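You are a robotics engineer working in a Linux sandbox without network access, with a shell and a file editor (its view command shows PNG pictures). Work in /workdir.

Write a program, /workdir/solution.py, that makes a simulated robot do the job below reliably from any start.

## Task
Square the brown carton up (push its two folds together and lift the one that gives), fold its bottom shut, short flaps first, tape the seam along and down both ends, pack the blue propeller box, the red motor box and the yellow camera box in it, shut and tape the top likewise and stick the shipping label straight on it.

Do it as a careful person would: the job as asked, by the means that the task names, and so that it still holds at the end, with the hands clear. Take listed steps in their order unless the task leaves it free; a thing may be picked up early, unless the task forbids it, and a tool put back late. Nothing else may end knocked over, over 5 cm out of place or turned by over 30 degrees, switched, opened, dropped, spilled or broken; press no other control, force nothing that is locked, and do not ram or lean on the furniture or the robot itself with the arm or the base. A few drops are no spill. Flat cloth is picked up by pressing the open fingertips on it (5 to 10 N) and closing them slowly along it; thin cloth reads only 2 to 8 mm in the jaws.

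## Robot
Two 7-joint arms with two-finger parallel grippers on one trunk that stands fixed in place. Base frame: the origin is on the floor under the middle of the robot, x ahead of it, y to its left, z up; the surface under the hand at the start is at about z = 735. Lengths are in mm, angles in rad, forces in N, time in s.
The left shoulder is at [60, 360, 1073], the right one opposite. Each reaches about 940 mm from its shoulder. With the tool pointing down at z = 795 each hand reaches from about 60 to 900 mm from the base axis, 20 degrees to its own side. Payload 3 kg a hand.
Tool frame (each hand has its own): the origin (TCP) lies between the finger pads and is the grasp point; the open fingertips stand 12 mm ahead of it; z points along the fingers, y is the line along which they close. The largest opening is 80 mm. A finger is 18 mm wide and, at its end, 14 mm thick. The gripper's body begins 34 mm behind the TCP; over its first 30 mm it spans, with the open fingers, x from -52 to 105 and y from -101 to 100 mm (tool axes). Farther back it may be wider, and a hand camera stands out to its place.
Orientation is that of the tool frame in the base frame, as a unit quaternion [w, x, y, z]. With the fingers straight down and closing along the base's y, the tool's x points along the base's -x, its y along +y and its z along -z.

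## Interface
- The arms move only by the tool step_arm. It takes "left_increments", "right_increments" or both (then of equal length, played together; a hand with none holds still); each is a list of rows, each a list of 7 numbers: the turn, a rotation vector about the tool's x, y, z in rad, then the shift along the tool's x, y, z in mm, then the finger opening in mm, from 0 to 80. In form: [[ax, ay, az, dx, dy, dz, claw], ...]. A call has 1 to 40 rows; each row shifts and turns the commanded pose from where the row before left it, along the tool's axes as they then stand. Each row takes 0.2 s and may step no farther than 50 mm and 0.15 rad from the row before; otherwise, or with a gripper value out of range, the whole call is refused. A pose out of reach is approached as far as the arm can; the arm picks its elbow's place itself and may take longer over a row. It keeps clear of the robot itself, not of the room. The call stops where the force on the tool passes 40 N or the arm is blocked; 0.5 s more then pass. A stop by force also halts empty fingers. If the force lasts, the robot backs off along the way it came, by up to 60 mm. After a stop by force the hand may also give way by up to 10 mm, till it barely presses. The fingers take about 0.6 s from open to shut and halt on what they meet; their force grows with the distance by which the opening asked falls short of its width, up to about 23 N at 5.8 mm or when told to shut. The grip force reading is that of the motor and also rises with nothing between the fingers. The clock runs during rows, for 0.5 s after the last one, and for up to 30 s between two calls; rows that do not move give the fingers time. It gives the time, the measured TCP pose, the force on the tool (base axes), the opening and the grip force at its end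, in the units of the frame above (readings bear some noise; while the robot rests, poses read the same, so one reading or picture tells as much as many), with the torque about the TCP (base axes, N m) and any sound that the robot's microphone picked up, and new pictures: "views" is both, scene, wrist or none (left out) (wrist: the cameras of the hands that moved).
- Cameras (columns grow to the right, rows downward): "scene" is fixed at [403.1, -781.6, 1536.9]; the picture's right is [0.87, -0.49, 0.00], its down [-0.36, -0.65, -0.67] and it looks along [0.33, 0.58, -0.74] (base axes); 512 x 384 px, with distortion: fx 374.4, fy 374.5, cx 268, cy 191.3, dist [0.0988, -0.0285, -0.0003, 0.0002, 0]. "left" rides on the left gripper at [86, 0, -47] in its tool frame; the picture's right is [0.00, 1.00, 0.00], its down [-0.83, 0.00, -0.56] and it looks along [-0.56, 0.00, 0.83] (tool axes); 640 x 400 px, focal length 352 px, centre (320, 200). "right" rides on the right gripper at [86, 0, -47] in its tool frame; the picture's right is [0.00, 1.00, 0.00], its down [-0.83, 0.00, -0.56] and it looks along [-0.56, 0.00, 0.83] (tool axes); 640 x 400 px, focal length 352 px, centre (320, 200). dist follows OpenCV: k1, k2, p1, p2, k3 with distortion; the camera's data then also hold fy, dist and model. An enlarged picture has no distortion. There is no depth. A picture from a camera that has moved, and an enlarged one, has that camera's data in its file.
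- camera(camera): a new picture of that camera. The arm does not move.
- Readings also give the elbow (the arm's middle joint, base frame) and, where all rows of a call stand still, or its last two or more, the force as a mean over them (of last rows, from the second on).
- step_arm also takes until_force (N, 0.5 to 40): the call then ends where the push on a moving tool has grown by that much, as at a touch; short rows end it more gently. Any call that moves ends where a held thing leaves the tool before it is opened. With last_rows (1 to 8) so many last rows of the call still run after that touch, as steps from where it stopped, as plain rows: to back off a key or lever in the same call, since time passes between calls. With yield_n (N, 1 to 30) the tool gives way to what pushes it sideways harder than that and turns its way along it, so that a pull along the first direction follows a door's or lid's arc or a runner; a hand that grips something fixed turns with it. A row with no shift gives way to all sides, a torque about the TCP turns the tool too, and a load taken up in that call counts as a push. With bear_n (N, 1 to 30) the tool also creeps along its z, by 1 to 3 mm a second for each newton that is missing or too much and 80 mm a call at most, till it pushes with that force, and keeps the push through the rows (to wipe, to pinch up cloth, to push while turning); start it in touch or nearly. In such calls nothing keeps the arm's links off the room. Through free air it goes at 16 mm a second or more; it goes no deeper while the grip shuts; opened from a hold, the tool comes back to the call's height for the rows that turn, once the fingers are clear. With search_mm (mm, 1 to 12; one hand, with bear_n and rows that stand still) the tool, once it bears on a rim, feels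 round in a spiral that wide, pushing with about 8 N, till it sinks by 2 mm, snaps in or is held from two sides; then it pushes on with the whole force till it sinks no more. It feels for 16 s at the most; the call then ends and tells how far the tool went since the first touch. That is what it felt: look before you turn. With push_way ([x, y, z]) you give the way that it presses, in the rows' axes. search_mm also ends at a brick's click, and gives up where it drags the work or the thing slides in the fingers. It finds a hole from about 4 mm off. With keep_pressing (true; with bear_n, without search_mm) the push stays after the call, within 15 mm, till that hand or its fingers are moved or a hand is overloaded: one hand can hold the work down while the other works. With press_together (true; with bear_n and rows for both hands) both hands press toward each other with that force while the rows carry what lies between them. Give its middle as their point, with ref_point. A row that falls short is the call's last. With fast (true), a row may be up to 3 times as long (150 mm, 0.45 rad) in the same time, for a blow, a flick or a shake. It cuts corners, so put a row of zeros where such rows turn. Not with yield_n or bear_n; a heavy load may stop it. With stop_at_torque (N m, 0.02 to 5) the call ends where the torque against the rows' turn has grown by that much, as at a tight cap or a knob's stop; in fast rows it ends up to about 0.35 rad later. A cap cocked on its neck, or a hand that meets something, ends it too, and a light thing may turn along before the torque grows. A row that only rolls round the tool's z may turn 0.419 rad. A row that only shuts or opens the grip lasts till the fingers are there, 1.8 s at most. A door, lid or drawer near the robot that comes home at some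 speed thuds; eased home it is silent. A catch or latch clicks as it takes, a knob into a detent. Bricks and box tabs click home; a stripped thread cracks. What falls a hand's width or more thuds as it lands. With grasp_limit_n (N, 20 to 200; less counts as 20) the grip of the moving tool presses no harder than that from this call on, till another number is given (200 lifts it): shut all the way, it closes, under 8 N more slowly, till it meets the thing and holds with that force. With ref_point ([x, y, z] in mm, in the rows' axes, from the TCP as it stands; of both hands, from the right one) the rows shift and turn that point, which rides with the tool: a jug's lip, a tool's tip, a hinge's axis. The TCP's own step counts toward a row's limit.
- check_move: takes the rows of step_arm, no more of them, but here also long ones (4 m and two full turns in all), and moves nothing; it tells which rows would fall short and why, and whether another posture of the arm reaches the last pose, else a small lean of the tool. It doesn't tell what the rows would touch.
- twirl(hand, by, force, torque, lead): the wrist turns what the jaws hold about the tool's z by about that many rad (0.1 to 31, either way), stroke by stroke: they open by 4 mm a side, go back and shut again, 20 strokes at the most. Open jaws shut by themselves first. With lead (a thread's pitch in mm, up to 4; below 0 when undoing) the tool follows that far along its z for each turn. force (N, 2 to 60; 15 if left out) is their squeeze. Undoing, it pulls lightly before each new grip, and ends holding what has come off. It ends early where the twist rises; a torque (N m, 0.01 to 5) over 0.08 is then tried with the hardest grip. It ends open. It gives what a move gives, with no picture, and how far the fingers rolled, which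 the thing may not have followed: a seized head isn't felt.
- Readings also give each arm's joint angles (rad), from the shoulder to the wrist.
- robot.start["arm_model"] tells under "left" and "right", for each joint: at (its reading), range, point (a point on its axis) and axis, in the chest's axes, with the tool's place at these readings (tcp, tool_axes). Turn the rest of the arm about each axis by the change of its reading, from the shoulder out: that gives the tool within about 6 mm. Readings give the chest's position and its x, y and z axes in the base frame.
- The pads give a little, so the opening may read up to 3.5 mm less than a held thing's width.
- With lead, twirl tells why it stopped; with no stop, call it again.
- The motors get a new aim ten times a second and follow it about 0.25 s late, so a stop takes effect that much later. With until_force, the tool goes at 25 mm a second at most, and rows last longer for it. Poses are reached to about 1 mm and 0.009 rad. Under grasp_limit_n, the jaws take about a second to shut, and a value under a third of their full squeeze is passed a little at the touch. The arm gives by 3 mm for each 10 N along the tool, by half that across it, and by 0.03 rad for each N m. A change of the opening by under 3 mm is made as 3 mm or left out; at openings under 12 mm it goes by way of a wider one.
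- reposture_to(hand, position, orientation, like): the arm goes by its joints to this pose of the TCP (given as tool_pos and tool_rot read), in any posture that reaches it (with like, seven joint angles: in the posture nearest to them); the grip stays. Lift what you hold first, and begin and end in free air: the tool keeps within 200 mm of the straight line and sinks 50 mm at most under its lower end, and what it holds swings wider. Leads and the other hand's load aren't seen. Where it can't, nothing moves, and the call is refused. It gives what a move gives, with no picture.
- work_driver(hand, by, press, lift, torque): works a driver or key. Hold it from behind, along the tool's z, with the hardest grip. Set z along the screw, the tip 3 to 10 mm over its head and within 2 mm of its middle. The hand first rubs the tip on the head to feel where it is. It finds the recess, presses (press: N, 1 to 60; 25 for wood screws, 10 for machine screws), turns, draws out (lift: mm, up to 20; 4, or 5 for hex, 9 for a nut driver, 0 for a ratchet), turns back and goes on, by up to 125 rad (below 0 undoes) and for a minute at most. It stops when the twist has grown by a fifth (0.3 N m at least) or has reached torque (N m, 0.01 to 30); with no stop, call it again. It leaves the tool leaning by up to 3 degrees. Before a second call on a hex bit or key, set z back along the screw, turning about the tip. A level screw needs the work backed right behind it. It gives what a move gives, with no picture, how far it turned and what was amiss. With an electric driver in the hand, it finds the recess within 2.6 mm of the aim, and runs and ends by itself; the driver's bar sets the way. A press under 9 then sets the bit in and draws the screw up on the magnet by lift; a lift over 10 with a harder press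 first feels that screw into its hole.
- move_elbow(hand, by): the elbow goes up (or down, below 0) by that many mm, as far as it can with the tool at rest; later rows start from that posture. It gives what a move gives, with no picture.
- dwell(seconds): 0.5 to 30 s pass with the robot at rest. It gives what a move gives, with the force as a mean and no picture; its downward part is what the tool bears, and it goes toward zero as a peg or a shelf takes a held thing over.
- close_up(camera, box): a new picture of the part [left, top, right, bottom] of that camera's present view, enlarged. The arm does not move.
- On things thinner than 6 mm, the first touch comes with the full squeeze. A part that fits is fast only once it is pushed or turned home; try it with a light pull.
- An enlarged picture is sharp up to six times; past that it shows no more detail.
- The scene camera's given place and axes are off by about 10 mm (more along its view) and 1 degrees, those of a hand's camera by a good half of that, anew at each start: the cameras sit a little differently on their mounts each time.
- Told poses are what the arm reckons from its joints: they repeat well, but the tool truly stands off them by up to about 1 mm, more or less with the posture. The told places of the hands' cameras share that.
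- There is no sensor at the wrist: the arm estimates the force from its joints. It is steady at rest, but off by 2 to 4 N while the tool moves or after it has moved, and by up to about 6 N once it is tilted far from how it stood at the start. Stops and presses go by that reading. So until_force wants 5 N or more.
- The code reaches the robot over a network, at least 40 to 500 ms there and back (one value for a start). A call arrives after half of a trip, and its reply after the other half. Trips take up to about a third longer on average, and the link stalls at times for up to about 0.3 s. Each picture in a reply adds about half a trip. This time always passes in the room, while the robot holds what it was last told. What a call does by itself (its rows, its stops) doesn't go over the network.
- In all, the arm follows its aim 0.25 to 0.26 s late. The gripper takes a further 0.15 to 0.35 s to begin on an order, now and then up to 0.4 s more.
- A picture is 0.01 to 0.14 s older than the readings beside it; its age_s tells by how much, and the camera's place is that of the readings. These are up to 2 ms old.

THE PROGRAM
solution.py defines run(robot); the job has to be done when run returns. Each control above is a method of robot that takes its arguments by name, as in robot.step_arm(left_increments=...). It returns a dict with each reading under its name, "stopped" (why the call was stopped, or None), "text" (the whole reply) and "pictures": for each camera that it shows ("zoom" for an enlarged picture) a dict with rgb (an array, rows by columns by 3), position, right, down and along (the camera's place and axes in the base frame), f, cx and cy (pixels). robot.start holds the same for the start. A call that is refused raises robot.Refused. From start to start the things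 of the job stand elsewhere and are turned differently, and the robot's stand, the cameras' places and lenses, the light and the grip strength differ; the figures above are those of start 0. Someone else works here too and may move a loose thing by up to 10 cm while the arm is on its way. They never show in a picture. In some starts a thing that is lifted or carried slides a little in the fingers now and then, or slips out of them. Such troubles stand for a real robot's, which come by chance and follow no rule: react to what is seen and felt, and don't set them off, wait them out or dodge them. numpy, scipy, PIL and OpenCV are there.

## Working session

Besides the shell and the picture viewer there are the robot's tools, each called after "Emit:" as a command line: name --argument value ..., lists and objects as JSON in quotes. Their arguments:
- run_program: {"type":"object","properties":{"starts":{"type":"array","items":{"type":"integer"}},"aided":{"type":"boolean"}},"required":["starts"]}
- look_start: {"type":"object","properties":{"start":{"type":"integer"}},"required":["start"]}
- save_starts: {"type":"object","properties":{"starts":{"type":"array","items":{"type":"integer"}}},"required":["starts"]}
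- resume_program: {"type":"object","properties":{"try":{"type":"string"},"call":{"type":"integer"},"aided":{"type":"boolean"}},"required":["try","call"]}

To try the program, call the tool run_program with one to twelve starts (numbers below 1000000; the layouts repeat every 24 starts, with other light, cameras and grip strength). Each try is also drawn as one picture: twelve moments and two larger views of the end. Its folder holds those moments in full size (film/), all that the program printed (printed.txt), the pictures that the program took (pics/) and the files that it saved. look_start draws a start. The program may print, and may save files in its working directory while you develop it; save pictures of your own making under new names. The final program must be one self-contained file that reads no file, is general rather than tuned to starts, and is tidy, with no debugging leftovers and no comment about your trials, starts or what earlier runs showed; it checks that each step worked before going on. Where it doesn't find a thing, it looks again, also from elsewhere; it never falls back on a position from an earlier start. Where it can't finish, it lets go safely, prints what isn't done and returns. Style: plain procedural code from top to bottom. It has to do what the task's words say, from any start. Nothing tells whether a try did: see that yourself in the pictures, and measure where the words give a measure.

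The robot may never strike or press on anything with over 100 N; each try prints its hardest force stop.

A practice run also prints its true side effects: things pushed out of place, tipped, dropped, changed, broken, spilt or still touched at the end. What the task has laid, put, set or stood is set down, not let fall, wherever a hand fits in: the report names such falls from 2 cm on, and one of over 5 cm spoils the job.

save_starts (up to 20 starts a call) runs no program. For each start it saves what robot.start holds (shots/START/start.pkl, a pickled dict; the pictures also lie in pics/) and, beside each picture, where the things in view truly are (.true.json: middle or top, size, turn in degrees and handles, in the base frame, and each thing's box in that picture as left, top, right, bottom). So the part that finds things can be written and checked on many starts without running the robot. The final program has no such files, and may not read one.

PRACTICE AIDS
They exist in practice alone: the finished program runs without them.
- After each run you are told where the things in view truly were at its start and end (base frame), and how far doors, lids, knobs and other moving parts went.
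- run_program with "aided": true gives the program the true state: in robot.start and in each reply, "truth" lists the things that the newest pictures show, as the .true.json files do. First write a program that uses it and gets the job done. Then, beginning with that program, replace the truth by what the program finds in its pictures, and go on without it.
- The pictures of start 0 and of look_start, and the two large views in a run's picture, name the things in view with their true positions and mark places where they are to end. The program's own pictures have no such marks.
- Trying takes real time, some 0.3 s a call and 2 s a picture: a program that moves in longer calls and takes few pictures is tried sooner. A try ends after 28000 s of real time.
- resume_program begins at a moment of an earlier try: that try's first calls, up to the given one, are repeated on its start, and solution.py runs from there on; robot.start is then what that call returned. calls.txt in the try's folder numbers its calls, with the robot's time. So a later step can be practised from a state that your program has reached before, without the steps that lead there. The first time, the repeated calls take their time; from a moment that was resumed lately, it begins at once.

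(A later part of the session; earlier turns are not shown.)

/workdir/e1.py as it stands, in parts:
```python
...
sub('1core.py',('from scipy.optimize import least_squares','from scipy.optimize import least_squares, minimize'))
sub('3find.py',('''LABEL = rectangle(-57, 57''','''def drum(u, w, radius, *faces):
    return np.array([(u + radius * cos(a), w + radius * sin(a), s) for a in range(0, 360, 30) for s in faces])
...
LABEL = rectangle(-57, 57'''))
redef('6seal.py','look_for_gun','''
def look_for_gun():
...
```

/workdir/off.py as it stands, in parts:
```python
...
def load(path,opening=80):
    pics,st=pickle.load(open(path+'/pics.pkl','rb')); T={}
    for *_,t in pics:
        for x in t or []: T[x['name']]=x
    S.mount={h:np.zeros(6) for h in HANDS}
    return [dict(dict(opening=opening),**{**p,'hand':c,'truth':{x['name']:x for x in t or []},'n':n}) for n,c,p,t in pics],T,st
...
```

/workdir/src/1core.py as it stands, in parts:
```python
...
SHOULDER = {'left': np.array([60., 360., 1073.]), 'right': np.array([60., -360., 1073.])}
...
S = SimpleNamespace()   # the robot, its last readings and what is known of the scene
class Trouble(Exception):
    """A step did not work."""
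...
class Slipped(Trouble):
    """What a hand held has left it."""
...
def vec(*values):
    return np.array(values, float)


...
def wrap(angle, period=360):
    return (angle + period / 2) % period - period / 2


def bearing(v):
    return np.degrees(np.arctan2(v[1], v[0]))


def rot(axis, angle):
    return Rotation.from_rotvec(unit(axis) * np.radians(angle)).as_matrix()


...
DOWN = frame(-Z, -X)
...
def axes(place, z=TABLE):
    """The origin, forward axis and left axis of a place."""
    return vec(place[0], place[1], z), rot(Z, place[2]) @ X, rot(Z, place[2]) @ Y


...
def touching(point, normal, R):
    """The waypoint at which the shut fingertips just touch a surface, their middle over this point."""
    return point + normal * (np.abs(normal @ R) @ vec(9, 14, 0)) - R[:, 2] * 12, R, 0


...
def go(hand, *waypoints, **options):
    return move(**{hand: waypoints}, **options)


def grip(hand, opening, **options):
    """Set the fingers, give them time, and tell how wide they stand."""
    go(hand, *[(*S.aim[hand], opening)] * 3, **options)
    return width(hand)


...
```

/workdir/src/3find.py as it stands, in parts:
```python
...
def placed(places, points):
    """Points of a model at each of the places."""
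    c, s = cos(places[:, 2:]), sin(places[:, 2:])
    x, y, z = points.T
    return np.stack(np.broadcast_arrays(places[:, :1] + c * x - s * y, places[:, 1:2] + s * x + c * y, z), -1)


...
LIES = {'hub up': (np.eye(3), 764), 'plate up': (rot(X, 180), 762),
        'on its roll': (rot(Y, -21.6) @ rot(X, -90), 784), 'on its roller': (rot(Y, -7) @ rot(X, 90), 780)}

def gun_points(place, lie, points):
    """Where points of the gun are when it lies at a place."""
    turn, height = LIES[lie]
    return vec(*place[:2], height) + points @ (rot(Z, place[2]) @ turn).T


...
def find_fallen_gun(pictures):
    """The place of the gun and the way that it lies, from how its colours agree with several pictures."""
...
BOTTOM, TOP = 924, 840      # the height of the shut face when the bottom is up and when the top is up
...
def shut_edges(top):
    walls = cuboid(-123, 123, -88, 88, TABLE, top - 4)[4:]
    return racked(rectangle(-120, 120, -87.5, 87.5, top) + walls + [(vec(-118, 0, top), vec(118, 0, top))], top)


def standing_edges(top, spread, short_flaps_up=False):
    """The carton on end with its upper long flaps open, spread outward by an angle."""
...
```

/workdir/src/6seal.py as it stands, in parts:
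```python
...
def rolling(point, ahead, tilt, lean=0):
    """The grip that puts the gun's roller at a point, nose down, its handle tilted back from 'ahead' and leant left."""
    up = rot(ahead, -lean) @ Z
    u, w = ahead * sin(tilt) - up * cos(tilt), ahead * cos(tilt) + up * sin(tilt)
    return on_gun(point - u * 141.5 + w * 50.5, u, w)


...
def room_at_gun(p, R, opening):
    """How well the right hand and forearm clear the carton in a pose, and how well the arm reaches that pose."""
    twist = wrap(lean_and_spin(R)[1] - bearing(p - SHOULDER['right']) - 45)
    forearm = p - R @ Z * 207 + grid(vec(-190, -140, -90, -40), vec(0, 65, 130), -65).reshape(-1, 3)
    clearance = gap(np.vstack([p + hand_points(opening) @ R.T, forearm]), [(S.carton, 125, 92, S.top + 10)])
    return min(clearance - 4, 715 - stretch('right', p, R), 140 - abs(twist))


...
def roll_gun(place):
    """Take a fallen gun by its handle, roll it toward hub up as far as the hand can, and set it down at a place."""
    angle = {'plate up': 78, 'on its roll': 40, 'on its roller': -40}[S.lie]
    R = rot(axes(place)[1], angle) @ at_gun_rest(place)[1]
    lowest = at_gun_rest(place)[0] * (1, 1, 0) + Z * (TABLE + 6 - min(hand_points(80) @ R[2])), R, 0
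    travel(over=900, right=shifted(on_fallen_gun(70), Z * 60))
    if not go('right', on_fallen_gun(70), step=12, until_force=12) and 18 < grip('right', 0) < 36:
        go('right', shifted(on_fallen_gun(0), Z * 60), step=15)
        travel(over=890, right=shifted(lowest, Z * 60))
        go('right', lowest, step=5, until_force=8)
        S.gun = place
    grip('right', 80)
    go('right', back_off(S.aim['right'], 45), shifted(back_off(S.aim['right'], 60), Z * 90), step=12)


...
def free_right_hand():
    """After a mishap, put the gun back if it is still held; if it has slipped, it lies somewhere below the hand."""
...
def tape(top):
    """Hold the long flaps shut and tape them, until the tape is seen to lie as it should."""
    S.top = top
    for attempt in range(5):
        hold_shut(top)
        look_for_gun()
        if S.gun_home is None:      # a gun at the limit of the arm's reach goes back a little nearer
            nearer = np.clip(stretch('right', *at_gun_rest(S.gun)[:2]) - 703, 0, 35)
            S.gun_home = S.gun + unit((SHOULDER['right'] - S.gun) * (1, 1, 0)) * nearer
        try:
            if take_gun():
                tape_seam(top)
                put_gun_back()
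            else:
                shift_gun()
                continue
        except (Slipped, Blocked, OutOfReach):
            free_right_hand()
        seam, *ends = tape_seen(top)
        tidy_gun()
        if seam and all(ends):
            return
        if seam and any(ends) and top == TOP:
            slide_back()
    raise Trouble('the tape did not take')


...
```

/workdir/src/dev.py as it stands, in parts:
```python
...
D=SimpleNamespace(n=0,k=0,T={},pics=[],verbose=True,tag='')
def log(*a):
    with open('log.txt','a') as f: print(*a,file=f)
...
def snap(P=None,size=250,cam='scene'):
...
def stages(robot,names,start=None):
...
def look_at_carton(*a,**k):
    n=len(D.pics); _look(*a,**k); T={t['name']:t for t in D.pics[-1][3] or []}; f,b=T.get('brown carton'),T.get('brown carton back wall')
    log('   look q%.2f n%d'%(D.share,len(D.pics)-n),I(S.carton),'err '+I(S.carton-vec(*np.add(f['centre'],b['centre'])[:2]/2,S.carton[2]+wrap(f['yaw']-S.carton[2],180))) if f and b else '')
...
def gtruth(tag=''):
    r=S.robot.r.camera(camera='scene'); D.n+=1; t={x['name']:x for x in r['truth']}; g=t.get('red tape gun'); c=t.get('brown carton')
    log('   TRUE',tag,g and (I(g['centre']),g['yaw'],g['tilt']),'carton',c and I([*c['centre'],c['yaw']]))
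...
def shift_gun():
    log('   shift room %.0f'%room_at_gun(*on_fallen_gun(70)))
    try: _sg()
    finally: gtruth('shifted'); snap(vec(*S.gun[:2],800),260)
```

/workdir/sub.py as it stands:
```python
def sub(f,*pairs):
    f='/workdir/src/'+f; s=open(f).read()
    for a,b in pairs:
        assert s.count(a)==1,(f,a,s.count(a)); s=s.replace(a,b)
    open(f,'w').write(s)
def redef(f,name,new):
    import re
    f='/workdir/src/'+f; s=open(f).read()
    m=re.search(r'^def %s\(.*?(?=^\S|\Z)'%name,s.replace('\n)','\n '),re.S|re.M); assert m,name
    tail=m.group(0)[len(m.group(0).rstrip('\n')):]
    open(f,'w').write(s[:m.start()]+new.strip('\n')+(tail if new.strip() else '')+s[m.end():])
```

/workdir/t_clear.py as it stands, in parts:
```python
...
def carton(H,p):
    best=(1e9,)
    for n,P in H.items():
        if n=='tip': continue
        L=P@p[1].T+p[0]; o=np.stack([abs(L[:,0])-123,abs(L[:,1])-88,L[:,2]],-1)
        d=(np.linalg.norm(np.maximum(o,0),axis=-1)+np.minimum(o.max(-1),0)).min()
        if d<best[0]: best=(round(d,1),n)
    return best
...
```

View /workdir/v/m.png

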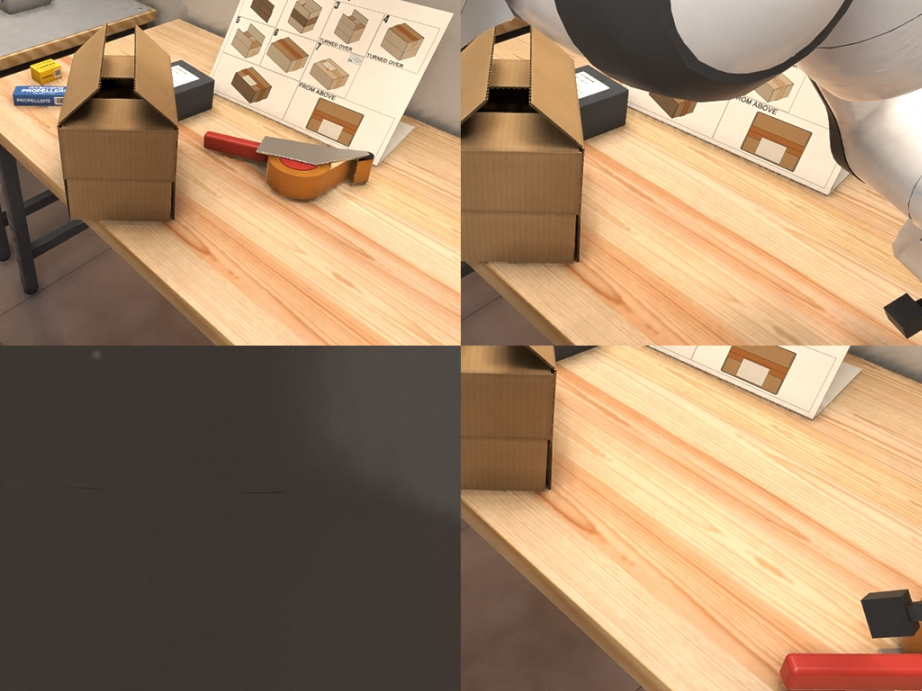

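```bash
cd /workdir && python3 - <<'E'
from sub import *
sub('6seal.py',("18 < grip('right', 0) < 36","18 < grip('right', 0) < 40"),
("""        except (Slipped, Blocked, OutOfReach):
            free_right_hand()
    raise Trouble('the tape gun could not be put back')""","""        except (Slipped, Blocked, OutOfReach):
            free_right_hand()
        look_at_carton(S.top - 20, standing_edges(S.top, -42), shut_edges(S.top))
    raise Trouble('the tape gun could not be put back')"""))
sub('dev.py',("gtruth('shifted'); snap(vec(*S.gun[:2],800),260)","gtruth('shifted')"))
E
cat > inj.py <<'E'
_seam=tape_seam
def lose(points,share):
    k=min(int(share*(len(points)-1)),len(points)-2); f=share*(len(points)-1)-k
    def mix(a,b,f): return (a[0]+(b[0]-a[0])*f, a[1]@Rotation.from_rotvec(Rotation.from_matrix(a[1].T@b[1]).as_rotvec()*f).as_matrix())
    a,b=points[k],points[k+1]; L=np.linalg.norm(b[0]-a[0])
    go('right',*points[:k+1],(*mix(a,b,max(f-60/L,0)),0),(*mix(a,b,f),45),(*mix(a,b,f),45),(*mix(a,b,f),45))
    S.claw['right']=45; gtruth('dropped'); raise Slipped('test')
def tape_seam(top):
    middle, ahead, left = axes(S.carton, top); end=123.3
    def roller(x, z, tilt, y=0, lean=0): return rolling(middle + ahead * x + left * y + Z * z, ahead, tilt, lean)
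    D.rng=getattr(D,'rng',None) or np.random.default_rng(int(S.gun_home[0]*100))
    done=D.__dict__.setdefault('dropped',set())
    if top not in done:
        done.add(top); share=D.rng.uniform(.05,.8); log('DROP out',top,round(share,2))
        far=-53 if top==BOTTOM else -48
        lose([roller(end, 815 - top, 42, -300, 22), roller(end + 30, far, 22, -155, 4), roller(end + 30, far, 8)],share)
    global move
    old=move
    def m(*a,**o):
        if 'left' in o and 'right' in o and len(o['right'])==4 and (top,'back') not in done:
            done.add((top,'back')); share=D.rng.uniform(.1,.8); log('DROP back',top,round(share,2))
            old(left=o['left'],right=o['right'][:2]); lose(o['right'][1:],share)
        return old(*a,**o)
    move=m
    try: _seam(top)
    finally: move=old
def run(robot):
    D.verbose=False
    stages(robot,['survey','clear_the_table','square_carton','fold_bottom','tape_bottom','open_top','fold_top','tape_top'])
E
./build.sh dev < inj.py
```

```text
(no output)
```

Emit:
run_program --starts '[141,142,143,144,145,146,147,148]' --aided true

```text
start 141: the program ran to its end; ended at 393 s after 147 calls; force stops 0; side effects: none; picture: runs/129_start141/film.png
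truly, at the start (base frame, mm): brown carton middle [655.0, -220.0, 737.0], turned -90.0 degrees; blue propeller box middle [566.0, 212.0, 750.0], turned -164.0 degrees; brown carton inside top [610.0, -220.0, 823.0], turned -90.0 degrees; red motor box middle [514.0, 53.0, 752.0], turned -21.0 degrees; yellow camera box middle [568.0, -56.0, 752.0], turned 165.0 degrees; shipping label middle [755.0, 35.0, 810.0], turned -90.0 degrees; label feeder middle [781.0, 35.0, 772.0], turned -90.0 degrees; brown carton back bottom flap middle [561.0, -390.0, 747.0], turned to 0.0 degrees (shut 90.0, open 0.0); brown carton front bottom flap middle [561.0, -220.0, 737.0], turned to 0.0 degrees (shut 90.0, open 0.0); brown carton right bottom flap middle [565.0, -425.0, 740.0], turned to -0.0 degrees (shut 90.0, open 0.0); brown carton left bottom flap middle [565.0, -185.0, 744.0], turned to 0.0 degrees (shut 90.0, open 0.0); brown carton back wall middle [655.0, -390.0, 747.0], turned to 178.0 degrees (shut 90.0, open 0.0); brown carton right wall middle [655.0, -425.0, 740.0], turned to 2.0 degrees (shut 90.0, open 0.0); brown carton left wall middle [655.0, -185.0, 744.0], turned to 2.0 degrees (shut 90.0, open 0.0); brown carton back top flap middle [749.0, -390.0, 747.0], turned to 0.0 degrees (shut 90.0, open 0.0); brown carton right top flap middle [745.0, -425.0, 740.0], turned to -0.0 degrees (shut 90.0, open 0.0)
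truly, at the end (base frame, mm): brown carton middle [615.0, -240.0, 871.0], turned 24.0 degrees; blue propeller box middle [566.0, 212.0, 750.0], turned -164.0 degrees; brown carton inside top [580.0, -161.0, 916.0], turned 24.0 degrees; red motor box middle [718.0, 270.0, 752.0], turned -90.0 degrees; shipping label middle [755.0, 35.0, 810.0], turned -90.0 degrees; brown carton front bottom flap middle [601.0, -208.0, 948.0], turned to 53.4 degrees (shut 90.0, open 0.0); brown carton left bottom flap middle [512.0, -193.0, 918.0], turned to 90.0 degrees (shut 90.0, open 0.0); brown carton left wall middle [471.0, -209.0, 871.0], turned to 87.7 degrees (shut 90.0, open 0.0); brown carton front top flap middle [615.0, -240.0, 778.0], turned to 0.3 degrees (shut 90.0, open 0.0); brown carton back bottom flap middle [565.0, -110.0, 948.0], turned to 53.4 degrees (shut 90.0, open 0.0); brown carton left top flap middle [471.0, -209.0, 782.0], turned to 0.0 degrees (shut 90.0, open 0.0)
truly, parts that move: brown carton back bottom flap turns from 90 (shut) to 0 (open) degrees: 0 at the start, -2.9 to 90.3 on the way, 53.4 at the end; brown carton front bottom flap turns from 90 (shut) to 0 (open) degrees: 0 at the start, 0 to 90.3 on the way, 53.4 at the end; brown carton right bottom flap turns from 90 (shut) to 0 (open) degrees: -0 at the start, -0 to 170.8 on the way, 90 at the end; brown carton left bottom flap turns from 90 (shut) to 0 (open) degrees: 0 at the start, 0 to 170.7 on the way, 90 at the end; brown carton back wall turns from 90 (shut) to 0 (open) degrees: 178 at the start, 88.1 to 178 on the way, 92.3 at the end; brown carton right wall turns from 90 (shut) to 0 (open) degrees: 2 at the start, 2 to 91.9 on the way, 87.7 at the end; brown carton left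 wall turns from 90 (shut) to 0 (open) degrees: 2 at the start, 2 to 91.9 on the way, 87.7 at the end; brown carton back top flap turns from 90 (shut) to 0 (open) degrees: 0 at the start, -0.1 to 1.4 on the way, 1.4 at the end

start 142: the program ran to its end; ended at 1276 s after 526 calls; force stops 2, the hardest at 54 N; side effects: none; picture: runs/129_start142/film.png
truly, at the start (base frame, mm): brown carton middle [705.0, -220.0, 737.0], turned -90.0 degrees; blue propeller box middle [623.0, 155.0, 750.0], turned 154.0 degrees; brown carton inside top [660.0, -220.0, 823.0], turned -90.0 degrees; red motor box middle [572.0, -21.0, 752.0], turned 67.0 degrees; yellow camera box middle [694.0, -42.0, 752.0], turned 152.0 degrees; shipping label middle [805.0, 35.0, 810.0], turned -90.0 degrees; brown carton back bottom flap middle [611.0, -390.0, 747.0], turned to 0.0 degrees (shut 90.0, open 0.0); brown carton right bottom flap middle [615.0, -425.0, 740.0], turned to -0.0 degrees (shut 90.0, open 0.0); brown carton front bottom flap middle [611.0, -220.0, 737.0], turned to 0.0 degrees (shut 90.0, open 0.0); brown carton left bottom flap middle [615.0, -185.0, 744.0], turned to 0.0 degrees (shut 90.0, open 0.0); brown carton back wall middle [705.0, -390.0, 747.0], turned to 178.0 degrees (shut 90.0, open 0.0); brown carton right wall middle [705.0, -425.0, 740.0], turned to 2.0 degrees (shut 90.0, open 0.0); label feeder middle [831.0, 35.0, 772.0], turned -90.0 degrees; brown carton left wall middle [705.0, -185.0, 744.0], turned to 2.0 degrees (shut 90.0, open 0.0); brown carton back top flap middle [799.0, -390.0, 747.0], turned to 0.0 degrees (shut 90.0, open 0.0); brown carton right top flap middle [795.0, -425.0, 740.0], turned to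 -0.0 degrees (shut 90.0, open 0.0)
truly, at the end (base frame, mm): brown carton middle [577.0, -293.0, 787.0], turned -165.0 degrees; blue propeller box middle [618.0, 269.0, 750.0], turned -180.0 degrees; brown carton inside top [556.0, -209.0, 743.0], turned -165.0 degrees; red motor box middle [769.0, 270.0, 752.0], turned 90.0 degrees; yellow camera box middle [679.0, 165.0, 752.0], turned 180.0 degrees; shipping label middle [805.0, 35.0, 810.0], turned -90.0 degrees; brown carton front top flap middle [569.0, -261.0, 865.0], turned to 51.3 degrees (shut 90.0, open 0.0); brown carton right top flap middle [476.0, -228.0, 834.0], turned to 90.2 degrees (shut 90.0, open 0.0); brown carton right wall middle [434.0, -241.0, 787.0], turned to 87.7 degrees (shut 90.0, open 0.0); brown carton back top flap middle [536.0, -159.0, 865.0], turned to 50.5 degrees (shut 90.0, open 0.0); brown carton left top flap middle [629.0, -192.0, 833.0], turned to 91.3 degrees (shut 90.0, open 0.0); brown carton front bottom flap middle [567.0, -251.0, 737.0], turned to 90.0 degrees (shut 90.0, open 0.0)
truly, parts that move: brown carton back bottom flap turns from 90 (shut) to 0 (open) degrees: 0 at the start, -2.8 to 90.3 on the way, 90 at the end; brown carton right bottom flap turns from 90 (shut) to 0 (open) degrees: -0 at the start, -0 to 172 on the way, 89.8 at the end; brown carton front bottom flap turns from 90 (shut) to 0 (open) degrees: 0 at the start, 0 to 90.3 on the way, 90 at the end; brown carton left bottom flap turns from 90 (shut) to 0 (open) degrees: 0 at the start, 0 to 163.4 on the way, 89.7 at the end; brown carton back wall turns from 90 (shut) to 0 (open) degrees: 178 at the start, 87.2 to 178 on the way, 92.3 at the end; brown carton right wall turns from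 90 (shut) to 0 (open) degrees: 2 at the start, 2 to 92.8 on the way, 87.7 at the end; brown carton left wall turns from 90 (shut) to 0 (open) degrees: 2 at the start, 2 to 92.8 on the way, 87.7 at the end; brown carton back top flap turns from 90 (shut) to 0 (open) degrees: 0 at the start, -94.8 to 90.3 on the way, 50.5 at the end

start 143: the program ran to its end; ended at 383 s after 142 calls; force stops 0; side effects: none; picture: runs/129_start143/film.png
truly, at the start (base frame, mm): brown carton middle [618.0, -203.0, 737.0], turned -72.0 degrees; blue propeller box middle [586.0, 126.0, 750.0], turned -121.0 degrees; brown carton inside top [576.0, -217.0, 823.0], turned -72.0 degrees; red motor box middle [646.0, 248.0, 752.0], turned -165.0 degrees; yellow camera box middle [632.0, -15.0, 752.0], turned -123.0 degrees; shipping label middle [824.0, 45.0, 810.0], turned -87.0 degrees; brown carton back bottom flap middle [580.0, -394.0, 747.0], turned to 0.0 degrees (shut 90.0, open 0.0); brown carton back wall middle [670.0, -365.0, 747.0], turned to 178.0 degrees (shut 90.0, open 0.0); brown carton front bottom flap middle [529.0, -232.0, 737.0], turned to 0.0 degrees (shut 90.0, open 0.0); brown carton right bottom flap middle [595.0, -426.0, 740.0], turned to -0.0 degrees (shut 90.0, open 0.0); brown carton left bottom flap middle [522.0, -197.0, 744.0], turned to 0.0 degrees (shut 90.0, open 0.0); brown carton left wall middle [608.0, -170.0, 744.0], turned to 2.0 degrees (shut 90.0, open 0.0); brown carton back top flap middle [759.0, -337.0, 747.0], turned to 0.0 degrees (shut 90.0, open 0.0); brown carton front top flap middle [708.0, -175.0, 737.0], turned to 0.0 degrees (shut 90.0, open 0.0); brown carton left top flap middle [693.0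, -143.0, 744.0], turned to 0.0 degrees (shut 90.0, open 0.0); label feeder middle [850.0, 46.0, 772.0], turned -87.0 degrees
truly, at the end (base frame, mm): brown carton middle [648.0, -233.0, 871.0], turned 15.0 degrees; blue propeller box middle [769.0, 271.0, 750.0], turned -90.0 degrees; brown carton inside top [626.0, -149.0, 916.0], turned 15.0 degrees; shipping label middle [824.0, 45.0, 810.0], turned -87.0 degrees; brown carton front bottom flap middle [639.0, -199.0, 948.0], turned to 53.4 degrees (shut 90.0, open 0.0); brown carton left bottom flap middle [554.0, -169.0, 918.0], turned to 90.1 degrees (shut 90.0, open 0.0); brown carton left wall middle [511.0, -178.0, 871.0], turned to 87.7 degrees (shut 90.0, open 0.0); brown carton front top flap middle [648.0, -232.0, 778.0], turned to 0.4 degrees (shut 90.0, open 0.0)
truly, parts that move: brown carton back bottom flap turns from 90 (shut) to 0 (open) degrees: 0 at the start, -2.7 to 90.3 on the way, 53.4 at the end; brown carton back wall turns from 90 (shut) to 0 (open) degrees: 178 at the start, 88.1 to 178 on the way, 92.3 at the end; brown carton front bottom flap turns from 90 (shut) to 0 (open) degrees: 0 at the start, 0 to 90.3 on the way, 53.4 at the end; brown carton right bottom flap turns from 90 (shut) to 0 (open) degrees: -0 at the start, -0 to 168.6 on the way, 90 at the end; brown carton left bottom flap turns from 90 (shut) to 0 (open) degrees: 0 at the start, 0 to 170.1 on the way, 90.1 at the end; brown carton left wall turns from 90 (shut) to 0 (open) degrees: 2 at the start, 2 to 91.9 on the way, 87.7 at the end; brown carton back top flap turns from 90 (shut) to 0 (open) degrees: 0 at the start, -0.4 to 1.3 on the way, 1.3 at the end; brown carton front top flap turns from 90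 (shut) to 0 (open) degrees: 0 at the start, 0 to 1.7 on the way, 0.4 at the end

start 144: the program ran to its end; ended at 394 s after 157 calls; force stops 0; side effects: none; picture: runs/129_start144/film.png
truly, at the start (base frame, mm): brown carton middle [684.0, -241.0, 737.0], turned -96.0 degrees; blue propeller box middle [612.0, -20.0, 750.0], turned -173.0 degrees; brown carton inside top [639.0, -237.0, 823.0], turned -96.0 degrees; red motor box middle [739.0, -19.0, 752.0], turned -115.0 degrees; yellow camera box middle [750.0, 112.0, 752.0], turned -165.0 degrees; shipping label middle [878.0, 0.0, 810.0], turned -126.0 degrees; brown carton back bottom flap middle [573.0, -401.0, 747.0], turned to 0.0 degrees (shut 90.0, open 0.0); brown carton front bottom flap middle [590.0, -232.0, 737.0], turned to 0.0 degrees (shut 90.0, open 0.0); brown carton left bottom flap middle [598.0, -197.0, 744.0], turned to 0.0 degrees (shut 90.0, open 0.0); brown carton right bottom flap middle [574.0, -436.0, 740.0], turned to -0.0 degrees (shut 90.0, open 0.0); brown carton back wall middle [667.0, -410.0, 747.0], turned to 178.0 degrees (shut 90.0, open 0.0); brown carton left wall middle [687.0, -206.0, 744.0], turned to 2.0 degrees (shut 90.0, open 0.0); label feeder middle [899.0, -15.0, 772.0], turned -126.0 degrees
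truly, at the end (base frame, mm): brown carton middle [651.0, -232.0, 871.0], turned 16.0 degrees; blue propeller box middle [558.0, 241.0, 750.0], turned 90.0 degrees; brown carton inside top [627.0, -148.0, 916.0], turned 16.0 degrees; red motor box middle [648.0, 271.0, 752.0], turned -90.0 degrees; yellow camera box middle [753.0, 271.0, 752.0], turned 90.0 degrees; shipping label middle [878.0, 0.0, 810.0], turned -126.0 degrees; brown carton front bottom flap middle [642.0, -198.0, 948.0], turned to 53.4 degrees (shut 90.0, open 0.0); brown carton left bottom flap middle [555.0, -171.0, 918.0], turned to 90.0 degrees (shut 90.0, open 0.0); brown carton left wall middle [513.0, -181.0, 871.0], turned to 87.7 degrees (shut 90.0, open 0.0); brown carton front top flap middle [651.0, -231.0, 778.0], turned to 0.4 degrees (shut 90.0, open 0.0)
truly, parts that move: brown carton back bottom flap turns from 90 (shut) to 0 (open) degrees: 0 at the start, -2.7 to 90.3 on the way, 53.4 at the end; brown carton front bottom flap turns from 90 (shut) to 0 (open) degrees: 0 at the start, 0 to 90.3 on the way, 53.4 at the end; brown carton left bottom flap turns from 90 (shut) to 0 (open) degrees: 0 at the start, 0 to 172 on the way, 90 at the end; brown carton right bottom flap turns from 90 (shut) to 0 (open) degrees: -0 at the start, -0 to 169.4 on the way, 90 at the end; brown carton back wall turns from 90 (shut) to 0 (open) degrees: 178 at the start, 89 to 178 on the way, 92.3 at the end; brown carton left wall turns from 90 (shut) to 0 (open) degrees: 2 at the start, 2 to 91.1 on the way, 87.7 at the end; brown carton back top flap turns from 90 (shut) to 0 (open) degrees: 0 at the start, -0.4 to 1.2 on the way, 1.2 at the end; brown carton front top flap turns from 90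 (shut) to 0 (open) degrees: 0 at the start, 0 to 1.3 on the way, 0.4 at the end

start 145: the program ran to its end; ended at 446 s after 162 calls; force stops 0; side effects: none; picture: runs/129_start145/film.png
truly, at the start (base frame, mm): brown carton middle [757.0, -221.0, 737.0], turned -87.0 degrees; blue propeller box middle [660.0, 210.0, 750.0], turned -57.0 degrees; brown carton inside top [712.0, -223.0, 823.0], turned -87.0 degrees; red motor box middle [752.0, 32.0, 752.0], turned -54.0 degrees; yellow camera box middle [621.0, -5.0, 752.0], turned -22.0 degrees; shipping label middle [793.0, 194.0, 810.0], turned -119.0 degrees; brown carton back bottom flap middle [671.0, -395.0, 747.0], turned to 0.0 degrees (shut 90.0, open 0.0); brown carton right bottom flap middle [676.0, -430.0, 740.0], turned to -0.0 degrees (shut 90.0, open 0.0); brown carton back wall middle [764.0, -391.0, 747.0], turned to 178.0 degrees (shut 90.0, open 0.0); brown carton front bottom flap middle [663.0, -225.0, 737.0], turned to 0.0 degrees (shut 90.0, open 0.0); brown carton left bottom flap middle [665.0, -190.0, 744.0], turned to 0.0 degrees (shut 90.0, open 0.0); brown carton left wall middle [755.0, -186.0, 744.0], turned to 2.0 degrees (shut 90.0, open 0.0); label feeder middle [815.0, 181.0, 772.0], turned -119.0 degrees; brown carton back top flap middle [858.0, -387.0, 747.0], turned to 0.0 degrees (shut 90.0, open 0.0); brown carton front top flap middle [850.0, -217.0, 737.0], turned to 0.0 degrees (shut 90.0, open 0.0); red tape gun middle [777.0, -613.0, 764.0], turned -9.0 degrees
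truly, at the end (base frame, mm): brown carton middle [674.0, -227.0, 871.0], turned 8.0 degrees; blue propeller box middle [639.0, 261.0, 750.0], turned -90.0 degrees; brown carton inside top [662.0, -141.0, 916.0], turned 8.0 degrees; red motor box middle [848.0, 348.0, 752.0], turned 0.0 degrees; yellow camera box middle [729.0, 349.0, 752.0], turned 0.0 degrees; shipping label middle [793.0, 194.0, 810.0], turned -119.0 degrees; brown carton front bottom flap middle [669.0, -192.0, 948.0], turned to 53.4 degrees (shut 90.0, open 0.0); brown carton left bottom flap middle [588.0, -152.0, 918.0], turned to 90.4 degrees (shut 90.0, open 0.0); brown carton left wall middle [545.0, -156.0, 871.0], turned to 87.7 degrees (shut 90.0, open 0.0)
truly, parts that move: brown carton back bottom flap turns from 90 (shut) to 0 (open) degrees: 0 at the start, -2.7 to 90.3 on the way, 53.4 at the end; brown carton right bottom flap turns from 90 (shut) to 0 (open) degrees: -0 at the start, -0 to 169.5 on the way, 90.1 at the end; brown carton back wall turns from 90 (shut) to 0 (open) degrees: 178 at the start, 88.4 to 178 on the way, 92.3 at the end; brown carton front bottom flap turns from 90 (shut) to 0 (open) degrees: 0 at the start, 0 to 90.3 on the way, 53.4 at the end; brown carton left bottom flap turns from 90 (shut) to 0 (open) degrees: 0 at the start, 0 to 171.8 on the way, 90.4 at the end; brown carton left wall turns from 90 (shut) to 0 (open) degrees: 2 at the start, 2 to 91.6 on the way, 87.7 at the end; brown carton back top flap turns from 90 (shut) to 0 (open) degrees: 0 at the start, -0.2 to 0.9 on the way, 0.9 at the end; brown carton front top flap turns from 90 (shut) to 0 (open) degrees: 0 at the start, 0 to 0.8 on the way, 0.3 at the end

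start 146: the program ran to its end; ended at 677 s after 258 calls; force stops 0; side effects: none; picture: runs/129_start146/film.png
truly, at the start (base frame, mm): brown carton middle [644.0, -67.0, 737.0], turned -102.0 degrees; blue propeller box middle [605.0, 216.0, 750.0], turned -162.0 degrees; brown carton inside top [600.0, -58.0, 823.0], turned -102.0 degrees; red motor box middle [745.0, 240.0, 752.0], turned 98.0 degrees; yellow camera box middle [720.0, 127.0, 752.0], turned -100.0 degrees; shipping label middle [827.0, 158.0, 810.0], turned -86.0 degrees; brown carton back wall middle [607.0, -233.0, 747.0], turned to 178.0 degrees (shut 90.0, open 0.0); brown carton back top flap middle [699.0, -254.0, 747.0], turned to 0.0 degrees (shut 90.0, open 0.0); brown carton right wall middle [600.0, -268.0, 740.0], turned to 2.0 degrees (shut 90.0, open 0.0); brown carton right top flap middle [687.0, -287.0, 740.0], turned to -0.0 degrees (shut 90.0, open 0.0); brown carton back bottom flap middle [516.0, -213.0, 747.0], turned to 0.0 degrees (shut 90.0, open 0.0); brown carton front top flap middle [735.0, -88.0, 737.0], turned to 0.0 degrees (shut 90.0, open 0.0); brown carton left wall middle [651.0, -33.0, 744.0], turned to 2.0 degrees (shut 90.0, open 0.0); brown carton right bottom flap middle [512.0, -248.0, 740.0], turned to -0.0 degrees (shut 90.0, open 0.0); brown carton left top flap middle [739.0, -52.0, 744.0], turned to 0.0 degrees (shut 90.0, open 0.0); brown carton front bottom flap middle [552.0, -47.0, 737.0], turned to 0.0 degrees (shut 90.0, open 0.0)
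truly, at the end (base frame, mm): brown carton middle [609.0, -193.0, 871.0], turned 19.0 degrees; blue propeller box middle [605.0, 216.0, 750.0], turned -162.0 degrees; brown carton inside top [581.0, -111.0, 916.0], turned 19.0 degrees; red motor box middle [745.0, 240.0, 752.0], turned 98.0 degrees; yellow camera box middle [693.0, 144.0, 752.0], turned -102.0 degrees; shipping label middle [827.0, 158.0, 810.0], turned -86.0 degrees; brown carton front bottom flap middle [595.0, -153.0, 922.0], turned to 90.2 degrees (shut 90.0, open 0.0); brown carton back wall middle [559.0, -27.0, 871.0], turned to 92.3 degrees (shut 90.0, open 0.0); brown carton left bottom flap middle [510.0, -137.0, 918.0], turned to 90.0 degrees (shut 90.0, open 0.0); brown carton back bottom flap middle [573.0, -68.0, 922.0], turned to 90.3 degrees (shut 90.0, open 0.0); brown carton left wall middle [469.0, -150.0, 871.0], turned to 87.7 degrees (shut 90.0, open 0.0)
truly, parts that move: brown carton back wall turns from 90 (shut) to 0 (open) degrees: 178 at the start, 87.8 to 178 on the way, 92.3 at the end; brown carton back top flap turns from 90 (shut) to 0 (open) degrees: 0 at the start, -1.3 to 1.7 on the way, 1.6 at the end; brown carton right wall turns from 90 (shut) to 0 (open) degrees: 2 at the start, 2 to 92.2 on the way, 87.7 at the end; brown carton right top flap turns from 90 (shut) to 0 (open) degrees: -0 at the start, -0 to -0 on the way, -0 at the end; brown carton back bottom flap turns from 90 (shut) to 0 (open) degrees: 0 at the start, -2.8 to 90.3 on the way, 90.3 at the end; brown carton front top flap turns from 90 (shut) to 0 (open) degrees: 0 at the start, 0 to 2.9 on the way, 0.2 at the end; brown carton left wall turns from 90 (shut) to 0 (open) degrees: 2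 at the start, 2 to 92.2 on the way, 87.7 at the end; brown carton right bottom flap turns from 90 (shut) to 0 (open) degrees: -0 at the start, -0 to 169.6 on the way, 90 at the end

start 147: the program ran to its end; ended at 407 s after 147 calls; force stops 0; side effects: none; picture: runs/129_start147/film.png
truly, at the start (base frame, mm): brown carton middle [714.0, -214.0, 737.0], turned -76.0 degrees; blue propeller box middle [715.0, 295.0, 750.0], turned -14.0 degrees; brown carton inside top [671.0, -225.0, 823.0], turned -76.0 degrees; red motor box middle [731.0, 94.0, 752.0], turned -92.0 degrees; yellow camera box middle [832.0, 205.0, 752.0], turned 123.0 degrees; shipping label middle [905.0, 75.0, 810.0], turned -80.0 degrees; brown carton left bottom flap middle [618.0, -203.0, 744.0], turned to 0.0 degrees (shut 90.0, open 0.0); brown carton front bottom flap middle [623.0, -238.0, 737.0], turned to 0.0 degrees (shut 90.0, open 0.0); brown carton back bottom flap middle [666.0, -402.0, 747.0], turned to 0.0 degrees (shut 90.0, open 0.0); brown carton left wall middle [705.0, -180.0, 744.0], turned to 2.0 degrees (shut 90.0, open 0.0); brown carton right bottom flap middle [678.0, -435.0, 740.0], turned to -0.0 degrees (shut 90.0, open 0.0); brown carton back wall middle [757.0, -379.0, 747.0], turned to 178.0 degrees (shut 90.0, open 0.0); brown carton left top flap middle [793.0, -158.0, 744.0], turned to 0.0 degrees (shut 90.0, open 0.0); brown carton front top flap middle [805.0, -191.0, 737.0], turned to 0.0 degrees (shut 90.0, open 0.0); brown carton back top flap middle [847.0, -355.0, 747.0], turned to 0.0 degrees (shut 90.0, open 0.0)
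truly, at the end (base frame, mm): brown carton middle [681.0, -173.0, 871.0], turned 0.0 degrees; blue propeller box middle [715.0, 295.0, 750.0], turned -14.0 degrees; brown carton inside top [681.0, -87.0, 916.0], turned 0.0 degrees; red motor box middle [756.0, 191.0, 752.0], turned 0.0 degrees; yellow camera box middle [637.0, 206.0, 752.0], turned 90.0 degrees; shipping label middle [905.0, 75.0, 810.0], turned -80.0 degrees; brown carton front bottom flap middle [681.0, -139.0, 948.0], turned to 53.4 degrees (shut 90.0, open 0.0)
truly, parts that move: brown carton left bottom flap turns from 90 (shut) to 0 (open) degrees: 0 at the start, 0 to 169.5 on the way, 90 at the end; brown carton front bottom flap turns from 90 (shut) to 0 (open) degrees: 0 at the start, 0 to 90.3 on the way, 53.4 at the end; brown carton back bottom flap turns from 90 (shut) to 0 (open) degrees: 0 at the start, -2.8 to 90.3 on the way, 53.4 at the end; brown carton left wall turns from 90 (shut) to 0 (open) degrees: 2 at the start, 2 to 92.8 on the way, 87.7 at the end; brown carton right bottom flap turns from 90 (shut) to 0 (open) degrees: -0 at the start, -0 to 172 on the way, 90 at the end; brown carton back wall turns from 90 (shut) to 0 (open) degrees: 178 at the start, 87.2 to 178 on the way, 92.3 at the end; brown carton left top flap turns from 90 (shut) to 0 (open) degrees: 0 at the start, 0 to 0 on the way, 0 at the end; brown carton front top flap turns from 90 (shut) to 0 (open) degrees: 0 at the start, 0 to 1.5 on the way, 0.5 at the end

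start 148: the program ran to its end; ended at 308 s after 131 calls; force stops 0; side effects: none; picture: runs/129_start148/film.png
truly, at the start (base frame, mm): brown carton middle [668.0, -87.0, 737.0], turned -97.0 degrees; blue propeller box middle [633.0, 307.0, 750.0], turned -3.0 degrees; brown carton inside top [623.0, -81.0, 823.0], turned -97.0 degrees; red motor box middle [739.0, 189.0, 752.0], turned 23.0 degrees; yellow camera box middle [583.0, 119.0, 752.0], turned 40.0 degrees; shipping label middle [889.0, 118.0, 810.0], turned -64.0 degrees; brown carton back bottom flap middle [554.0, -244.0, 747.0], turned to 0.0 degrees (shut 90.0, open 0.0); brown carton front bottom flap middle [575.0, -75.0, 737.0], turned to 0.0 degrees (shut 90.0, open 0.0); brown carton left bottom flap middle [583.0, -41.0, 744.0], turned to 0.0 degrees (shut 90.0, open 0.0); brown carton back wall middle [647.0, -255.0, 747.0], turned to 178.0 degrees (shut 90.0, open 0.0); brown carton left wall middle [672.0, -52.0, 744.0], turned to 2.0 degrees (shut 90.0, open 0.0); brown carton back top flap middle [740.0, -267.0, 747.0], turned to 0.0 degrees (shut 90.0, open 0.0); brown carton front top flap middle [761.0, -98.0, 737.0], turned to 0.0 degrees (shut 90.0, open 0.0); brown carton left top flap middle [761.0, -63.0, 744.0], turned to 0.0 degrees (shut 90.0, open 0.0)
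truly, at the end (base frame, mm): brown carton middle [649.0, -220.0, 871.0], turned 15.0 degrees; blue propeller box middle [633.0, 307.0, 750.0], turned -3.0 degrees; brown carton inside top [627.0, -137.0, 916.0], turned 15.0 degrees; red motor box middle [739.0, 189.0, 752.0], turned 23.0 degrees; yellow camera box middle [771.0, 307.0, 752.0], turned 89.0 degrees; shipping label middle [889.0, 118.0, 810.0], turned -64.0 degrees; brown carton front bottom flap middle [640.0, -187.0, 948.0], turned to 53.4 degrees (shut 90.0, open 0.0); brown carton left bottom flap middle [554.0, -157.0, 918.0], turned to 90.0 degrees (shut 90.0, open 0.0); brown carton left wall middle [512.0, -167.0, 871.0], turned to 87.7 degrees (shut 90.0, open 0.0)
truly, parts that move: brown carton back bottom flap turns from 90 (shut) to 0 (open) degrees: 0 at the start, -2.7 to 90.3 on the way, 53.4 at the end; brown carton front bottom flap turns from 90 (shut) to 0 (open) degrees: 0 at the start, 0 to 90.3 on the way, 53.4 at the end; brown carton left bottom flap turns from 90 (shut) to 0 (open) degrees: 0 at the start, 0 to 167 on the way, 90 at the end; brown carton back wall turns from 90 (shut) to 0 (open) degrees: 178 at the start, 87.7 to 178 on the way, 92.3 at the end; brown carton left wall turns from 90 (shut) to 0 (open) degrees: 2 at the start, 2 to 92.3 on the way, 87.7 at the end; brown carton back top flap turns from 90 (shut) to 0 (open) degrees: 0 at the start, 0 to 1.5 on the way, 1.5 at the end; brown carton front top flap turns from 90 (shut) to 0 (open) degrees: 0 at the start, 0 to 1.4 on the way, 0.2 at the end; brown carton left top flap turns from 90 (shut) to 0 (open) degrees: 0 at the start, 0 to 0 on the way, 0 at the end
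```

```bash
cd /workdir; for d in runs/129_start*; do echo "--- $d"; sed -n '/== fold_bottom/,$p' $d/log.txt | grep "DROP\|GUN n[2-9]\|TRUE\|FAIL\|== tape\|shift room" | sed "s/carton (.*//; s/[' ]\+/ /g" | cut -c1-170 | tr '\n' ';'; echo; done
```

```text
--- runs/129_start141
DROP out 924 0.42; TRUE dropped ( (766,-182,784) , -99.0, 90) ; GUN n9 (759,-275,5) hub up true ( (766,-182,784) , -99.0, 90);FAIL NotFound( the tape gun was not found ) [( tape_bottom , 1861), ( tape , 1538), ( tidy_gun , 1549), ( look_for_gun , 2136), ( look_for_gun , 1324), ( find_fallen_gun ;
--- runs/129_start142
DROP out 924 0.25; TRUE dropped None ; GUN n9 (821,-348,-69) plate up true ( (822,-346,762) , -73.0, 176); shift room -45; TRUE shifted ( (710,-574,762) , -29.0, 176) ; GUN n9 (709,-578,-30) plate up true ( (710,-574,762) , -29.0, 176); shift room 64; TRUE shifted ( (664,-626,884) , -4.0, 101) ;DROP back 924 0.7; TRUE dropped ( (548,-483,764) , -39.0, 0) ; GUN n3 (551,-487,-39) hub up true ( (548,-483,764) , -39.0, 0);== tape_bottom call 320 t=800;DROP out 840 0.72; TRUE dropped ( (771,-199,785) , -81.0, 151) ; GUN n9 (860,-174,-48) plate up true ( (860,-172,762) , -53.0, 176); shift room 4; TRUE shifted ( (861,-167,762) , -47.0, 176) ; GUN n9 (861,-169,-45) plate up true ( (861,-167,762) , -47.0, 176); shift room 8; TRUE shifted ( (861,-167,762) , -47.0, 176) ; GUN n9 (861,-169,-45) plate up true ( (861,-167,762) , -47.0, 176); shift room 8; TRUE shifted ( (776,-119,784) , -47.0, 90) ; GUN n9 (828,-240,-45) plate up true ( (776,-119,784) , -47.0, 90);FAIL NotFound( the tape gun was not found ) [( tape_top , 1885), ( tape , 1538), ( tidy_gun , 1549), ( look_for_gun , 2136), ( look_for_gun , 1324), ( find_fallen_gun , 6;
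--- runs/129_start143
DROP out 924 0.76; TRUE dropped ( (1016,-130,815) , -171.0, 90) ; GUN n9 (796,-189,-21) hub up true ( (1016,-130,815) , -171.0, 90);FAIL NotFound( the tape gun was not found ) [( tape_bottom , 1861), ( tape , 1538), ( tidy_gun , 1549), ( look_for_gun , 2136), ( look_for_gun , 1324), ( find_fallen_gun ;
--- runs/129_start144
DROP out 924 0.74; TRUE dropped ( (917,-150,763) , -142.0, 177) ; GUN n9 (797,-191,27) hub up true ( (918,-149,762) , -142.0, 176);FAIL NotFound( the tape gun was not found ) [( tape_bottom , 1861), ( tape , 1538), ( tidy_gun , 1549), ( look_for_gun , 2136), ( look_for_gun , 1324), ( find_fallen_gun ;
--- runs/129_start145
DROP out 924 0.07; TRUE dropped ( (831,-313,822) , 61.0, 90) ; GUN n9 (852,-269,-119) on its roller true ( (831,-313,822) , 61.0, 90); shift room -77; TRUE shifted None ;FAIL Trouble( the tape gun is out of reach ) [( tape_bottom , 1861), ( tape , 1538), ( tidy_gun , 1557), ( shift_gun , 2163), ( shift_gun , 1382), ( draw_gun , 1349)];
--- runs/129_start146
DROP out 924 0.37; TRUE dropped None ; GUN n9 (777,-281,-73) plate up true ( (778,-280,762) , -77.0, 176); shift room -45; TRUE shifted ( (660,-574,762) , -29.0, 176) ; GUN n9 (660,-577,-30) plate up true ( (660,-574,762) , -29.0, 176); shift room 82; TRUE shifted ( (618,-622,883) , 0.0, 103) ;DROP back 924 0.56; TRUE dropped ( (658,-226,762) , 16.0, 176) ; GUN n9 (659,-225,17) plate up true ( (657,-226,762) , 16.0, 176); shift room -84; TRUE shifted None ;FAIL Trouble( the tape gun is out of reach ) [( tape_bottom , 1861), ( tape , 1538), ( tidy_gun , 1557), ( shift_gun , 2163), ( shift_gun , 1382), ( draw_gun , 1349)];
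--- runs/129_start147
DROP out 924 0.8; TRUE dropped ( (978,-64,764) , -120.0, 0) ; GUN n9 (975,-66,-120) hub up true ( (978,-64,764) , -120.0, 0); shift room -247; TRUE shifted None ;FAIL Trouble( the tape gun is out of reach ) [( tape_bottom , 1861), ( tape , 1538), ( tidy_gun , 1557), ( shift_gun , 2163), ( shift_gun , 1380), ( draw_gun , 1349)];
--- runs/129_start148
DROP out 924 0.75; TRUE dropped None ; GUN n9 (977,4,-161) hub up true None; shift room -313; TRUE shifted None ;FAIL Trouble( the tape gun is out of reach ) [( tape_bottom , 1861), ( tape , 1538), ( tidy_gun , 1557), ( shift_gun , 2163), ( shift_gun , 1380), ( draw_gun , 1349)];
```

```bash
cd /workdir && python3 - <<'E'
from sub import *
sub('3find.py',("""        'on its roll': (rot(Y, -21.6) @ rot(X, -90), 784), 'on its roller': (rot(Y, -7) @ rot(X, 90), 780)}""",
"""        'on its roll': (rot(Y, -21.6) @ rot(X, -90), 784), 'on its nose': (rot(Y, 49.4) @ rot(X, -90), 822),
        'on its roller': (rot(Y, -7) @ rot(X, 90), 780)}"""))
E
cat > g5.py <<'E'
from off import *
def plan(goal,leans,spots):
    def pressing(share, spot, opening, spin, lean, aside):
        turn = np.clip(wrap(goal[2] - S.gun[2]), -70, 70)
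        place = S.gun + vec(*goal[:2] - S.gun[:2], turn) * share ** vec(2.5, 1, 2)
        point = placed(place[None], spot[None])[0, 0]
        R = rot(rot(Z, bearing(point - SHOULDER['right']) + aside) @ Y, -lean) @ rot(Z, spin + place[2]) @ DOWN
        return *touching(point, Z, R)[:2], opening
    holds = [(vec(35, w, 792), 40, spin) for w in spots for spin in range(0, 360, 15) if S.lie in ('hub up', 'plate up')]
    holds += [(gun_points((0, 0, 0), S.lie, vec(-80, -17.5, 0)) + Z * 16.5, 30, spin) for spin in (-90, 90)]
    c=[(hold,lean) for lean in leans for hold in holds]
    ways = [[pressing(share, *hold, *lean) for share in np.linspace(0, 1, 7)] for hold,lean in c]
    sc=[min(room_at_gun(*way[0]), 0) * 9 + min(20, *(room_at_gun(*stop) for stop in way)) for way in ways]; k=np.argmax(sc)
    return [round(room_at_gun(*s)) for s in ways[k]], c[k][0][0].round(), c[k][0][2], c[k][1]
for s,gun,lie in((141,(766,-182,-99),'on its roll'),(144,(918,-149,-142),'plate up'),(145,(831,-313,61),'on its nose'),(146,(657,-226,16),'plate up'),(142,(861,-167,-47),'plate up'),(142,(776,-119,-47),'on its roll')):
    P,T,st=load('runs/129_start%d'%s); vars(S).update(st); S.gun=vec(*gun); S.lie=lie; goal=vec(S.edge+200,-580,-25)
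    print(s,S.carton.round(),S.top,lie,((vec(*gun[:2],0)-vec(*S.carton[:2],0))@rot(Z,S.carton[2])).round())
    print('   old',*plan(goal,[(0,0),(15,0),(27,0)],(10,)))
    print('   new',*plan(goal,[(0,0),(15,0),(15,70),(27,0),(27,40),(27,80)],(10,)))
    if s in(145,141,144):
        S.mount=st['mount']; pics=[p for p in P if p['hand']=='right'][-9:]
        try: print('   find',find_fallen_gun(pics))
        except Trouble as e: print(e)
E
python3 g5.py; grep "stopped\|FAIL" runs/129_start142/log.txt | cut -c1-200
```

```text
141 [ 581. -159.   23.] 924 on its roll [160. -94.   0.]
   old [3, -9, -3, -8, -18, -37, -5] [-81.  -0. 787.] -90 (0, 0)
   new [3, -9, -3, -8, -18, -37, -5] [-81.  -0. 787.] -90 (0, 0)
the tape gun was not found
144 [ 629. -149.   16.] 924 plate up [278. -78.   0.]
   old [-5, 2, 5, 17, 64, 54, 26] [ 35.  10. 792.] 210 (15, 0)
   new [-5, 2, 5, 17, 64, 54, 26] [ 35.  10. 792.] 210 (15, 0)
the tape gun was not found
145 [ 666. -140.    7.] 924 on its nose [ 143. -192.    0.]
   old [35, 34, 36, 43, 53, 68, 86] [-39.  -0. 911.] 90 (0, 0)
   new [35, 34, 36, 43, 53, 68, 86] [-39.  -0. 911.] 90 (0, 0)
   find (array([ 828.73, -314.97,   59.77]), 'on its nose')
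146 [ 583. -109.   18.] 924 plate up [  33. -134.    0.]
   old [-21, 4, 8, 24, 44, 48, 55] [ 35.  10. 792.] 135 (0, 0)
   new [-8, -4, 41, 41, 43, 48, 55] [ 35.  10. 792.] 135 (27, 80)
142 [ 551. -211.   14.] 840 plate up [312. -35.   0.]
   old [32, 41, 48, 56, 65, 76, 88] [ 35.  10. 792.] 0 (27, 0)
   new [32, 41, 48, 56, 65, 76, 88] [ 35.  10. 792.] 0 (27, 0)
142 [ 551. -211.   14.] 840 on its roll [241.  33.   0.]
   old [-10, -10, -21, -21, 8, 87, 102] [-81.  -0. 787.] 90 (0, 0)
   new [-10, -10, -21, -21, 8, 87, 102] [-81.  -0. 787.] 90 (0, 0)
FAIL NotFound('the tape gun was not found') [('tape_top', 1885), ('tape', 1538), ('tidy_gun', 1549), ('look_for_gun', 2136), ('look_for_gun', 1324), ('find_fallen_gun', 664)]
```

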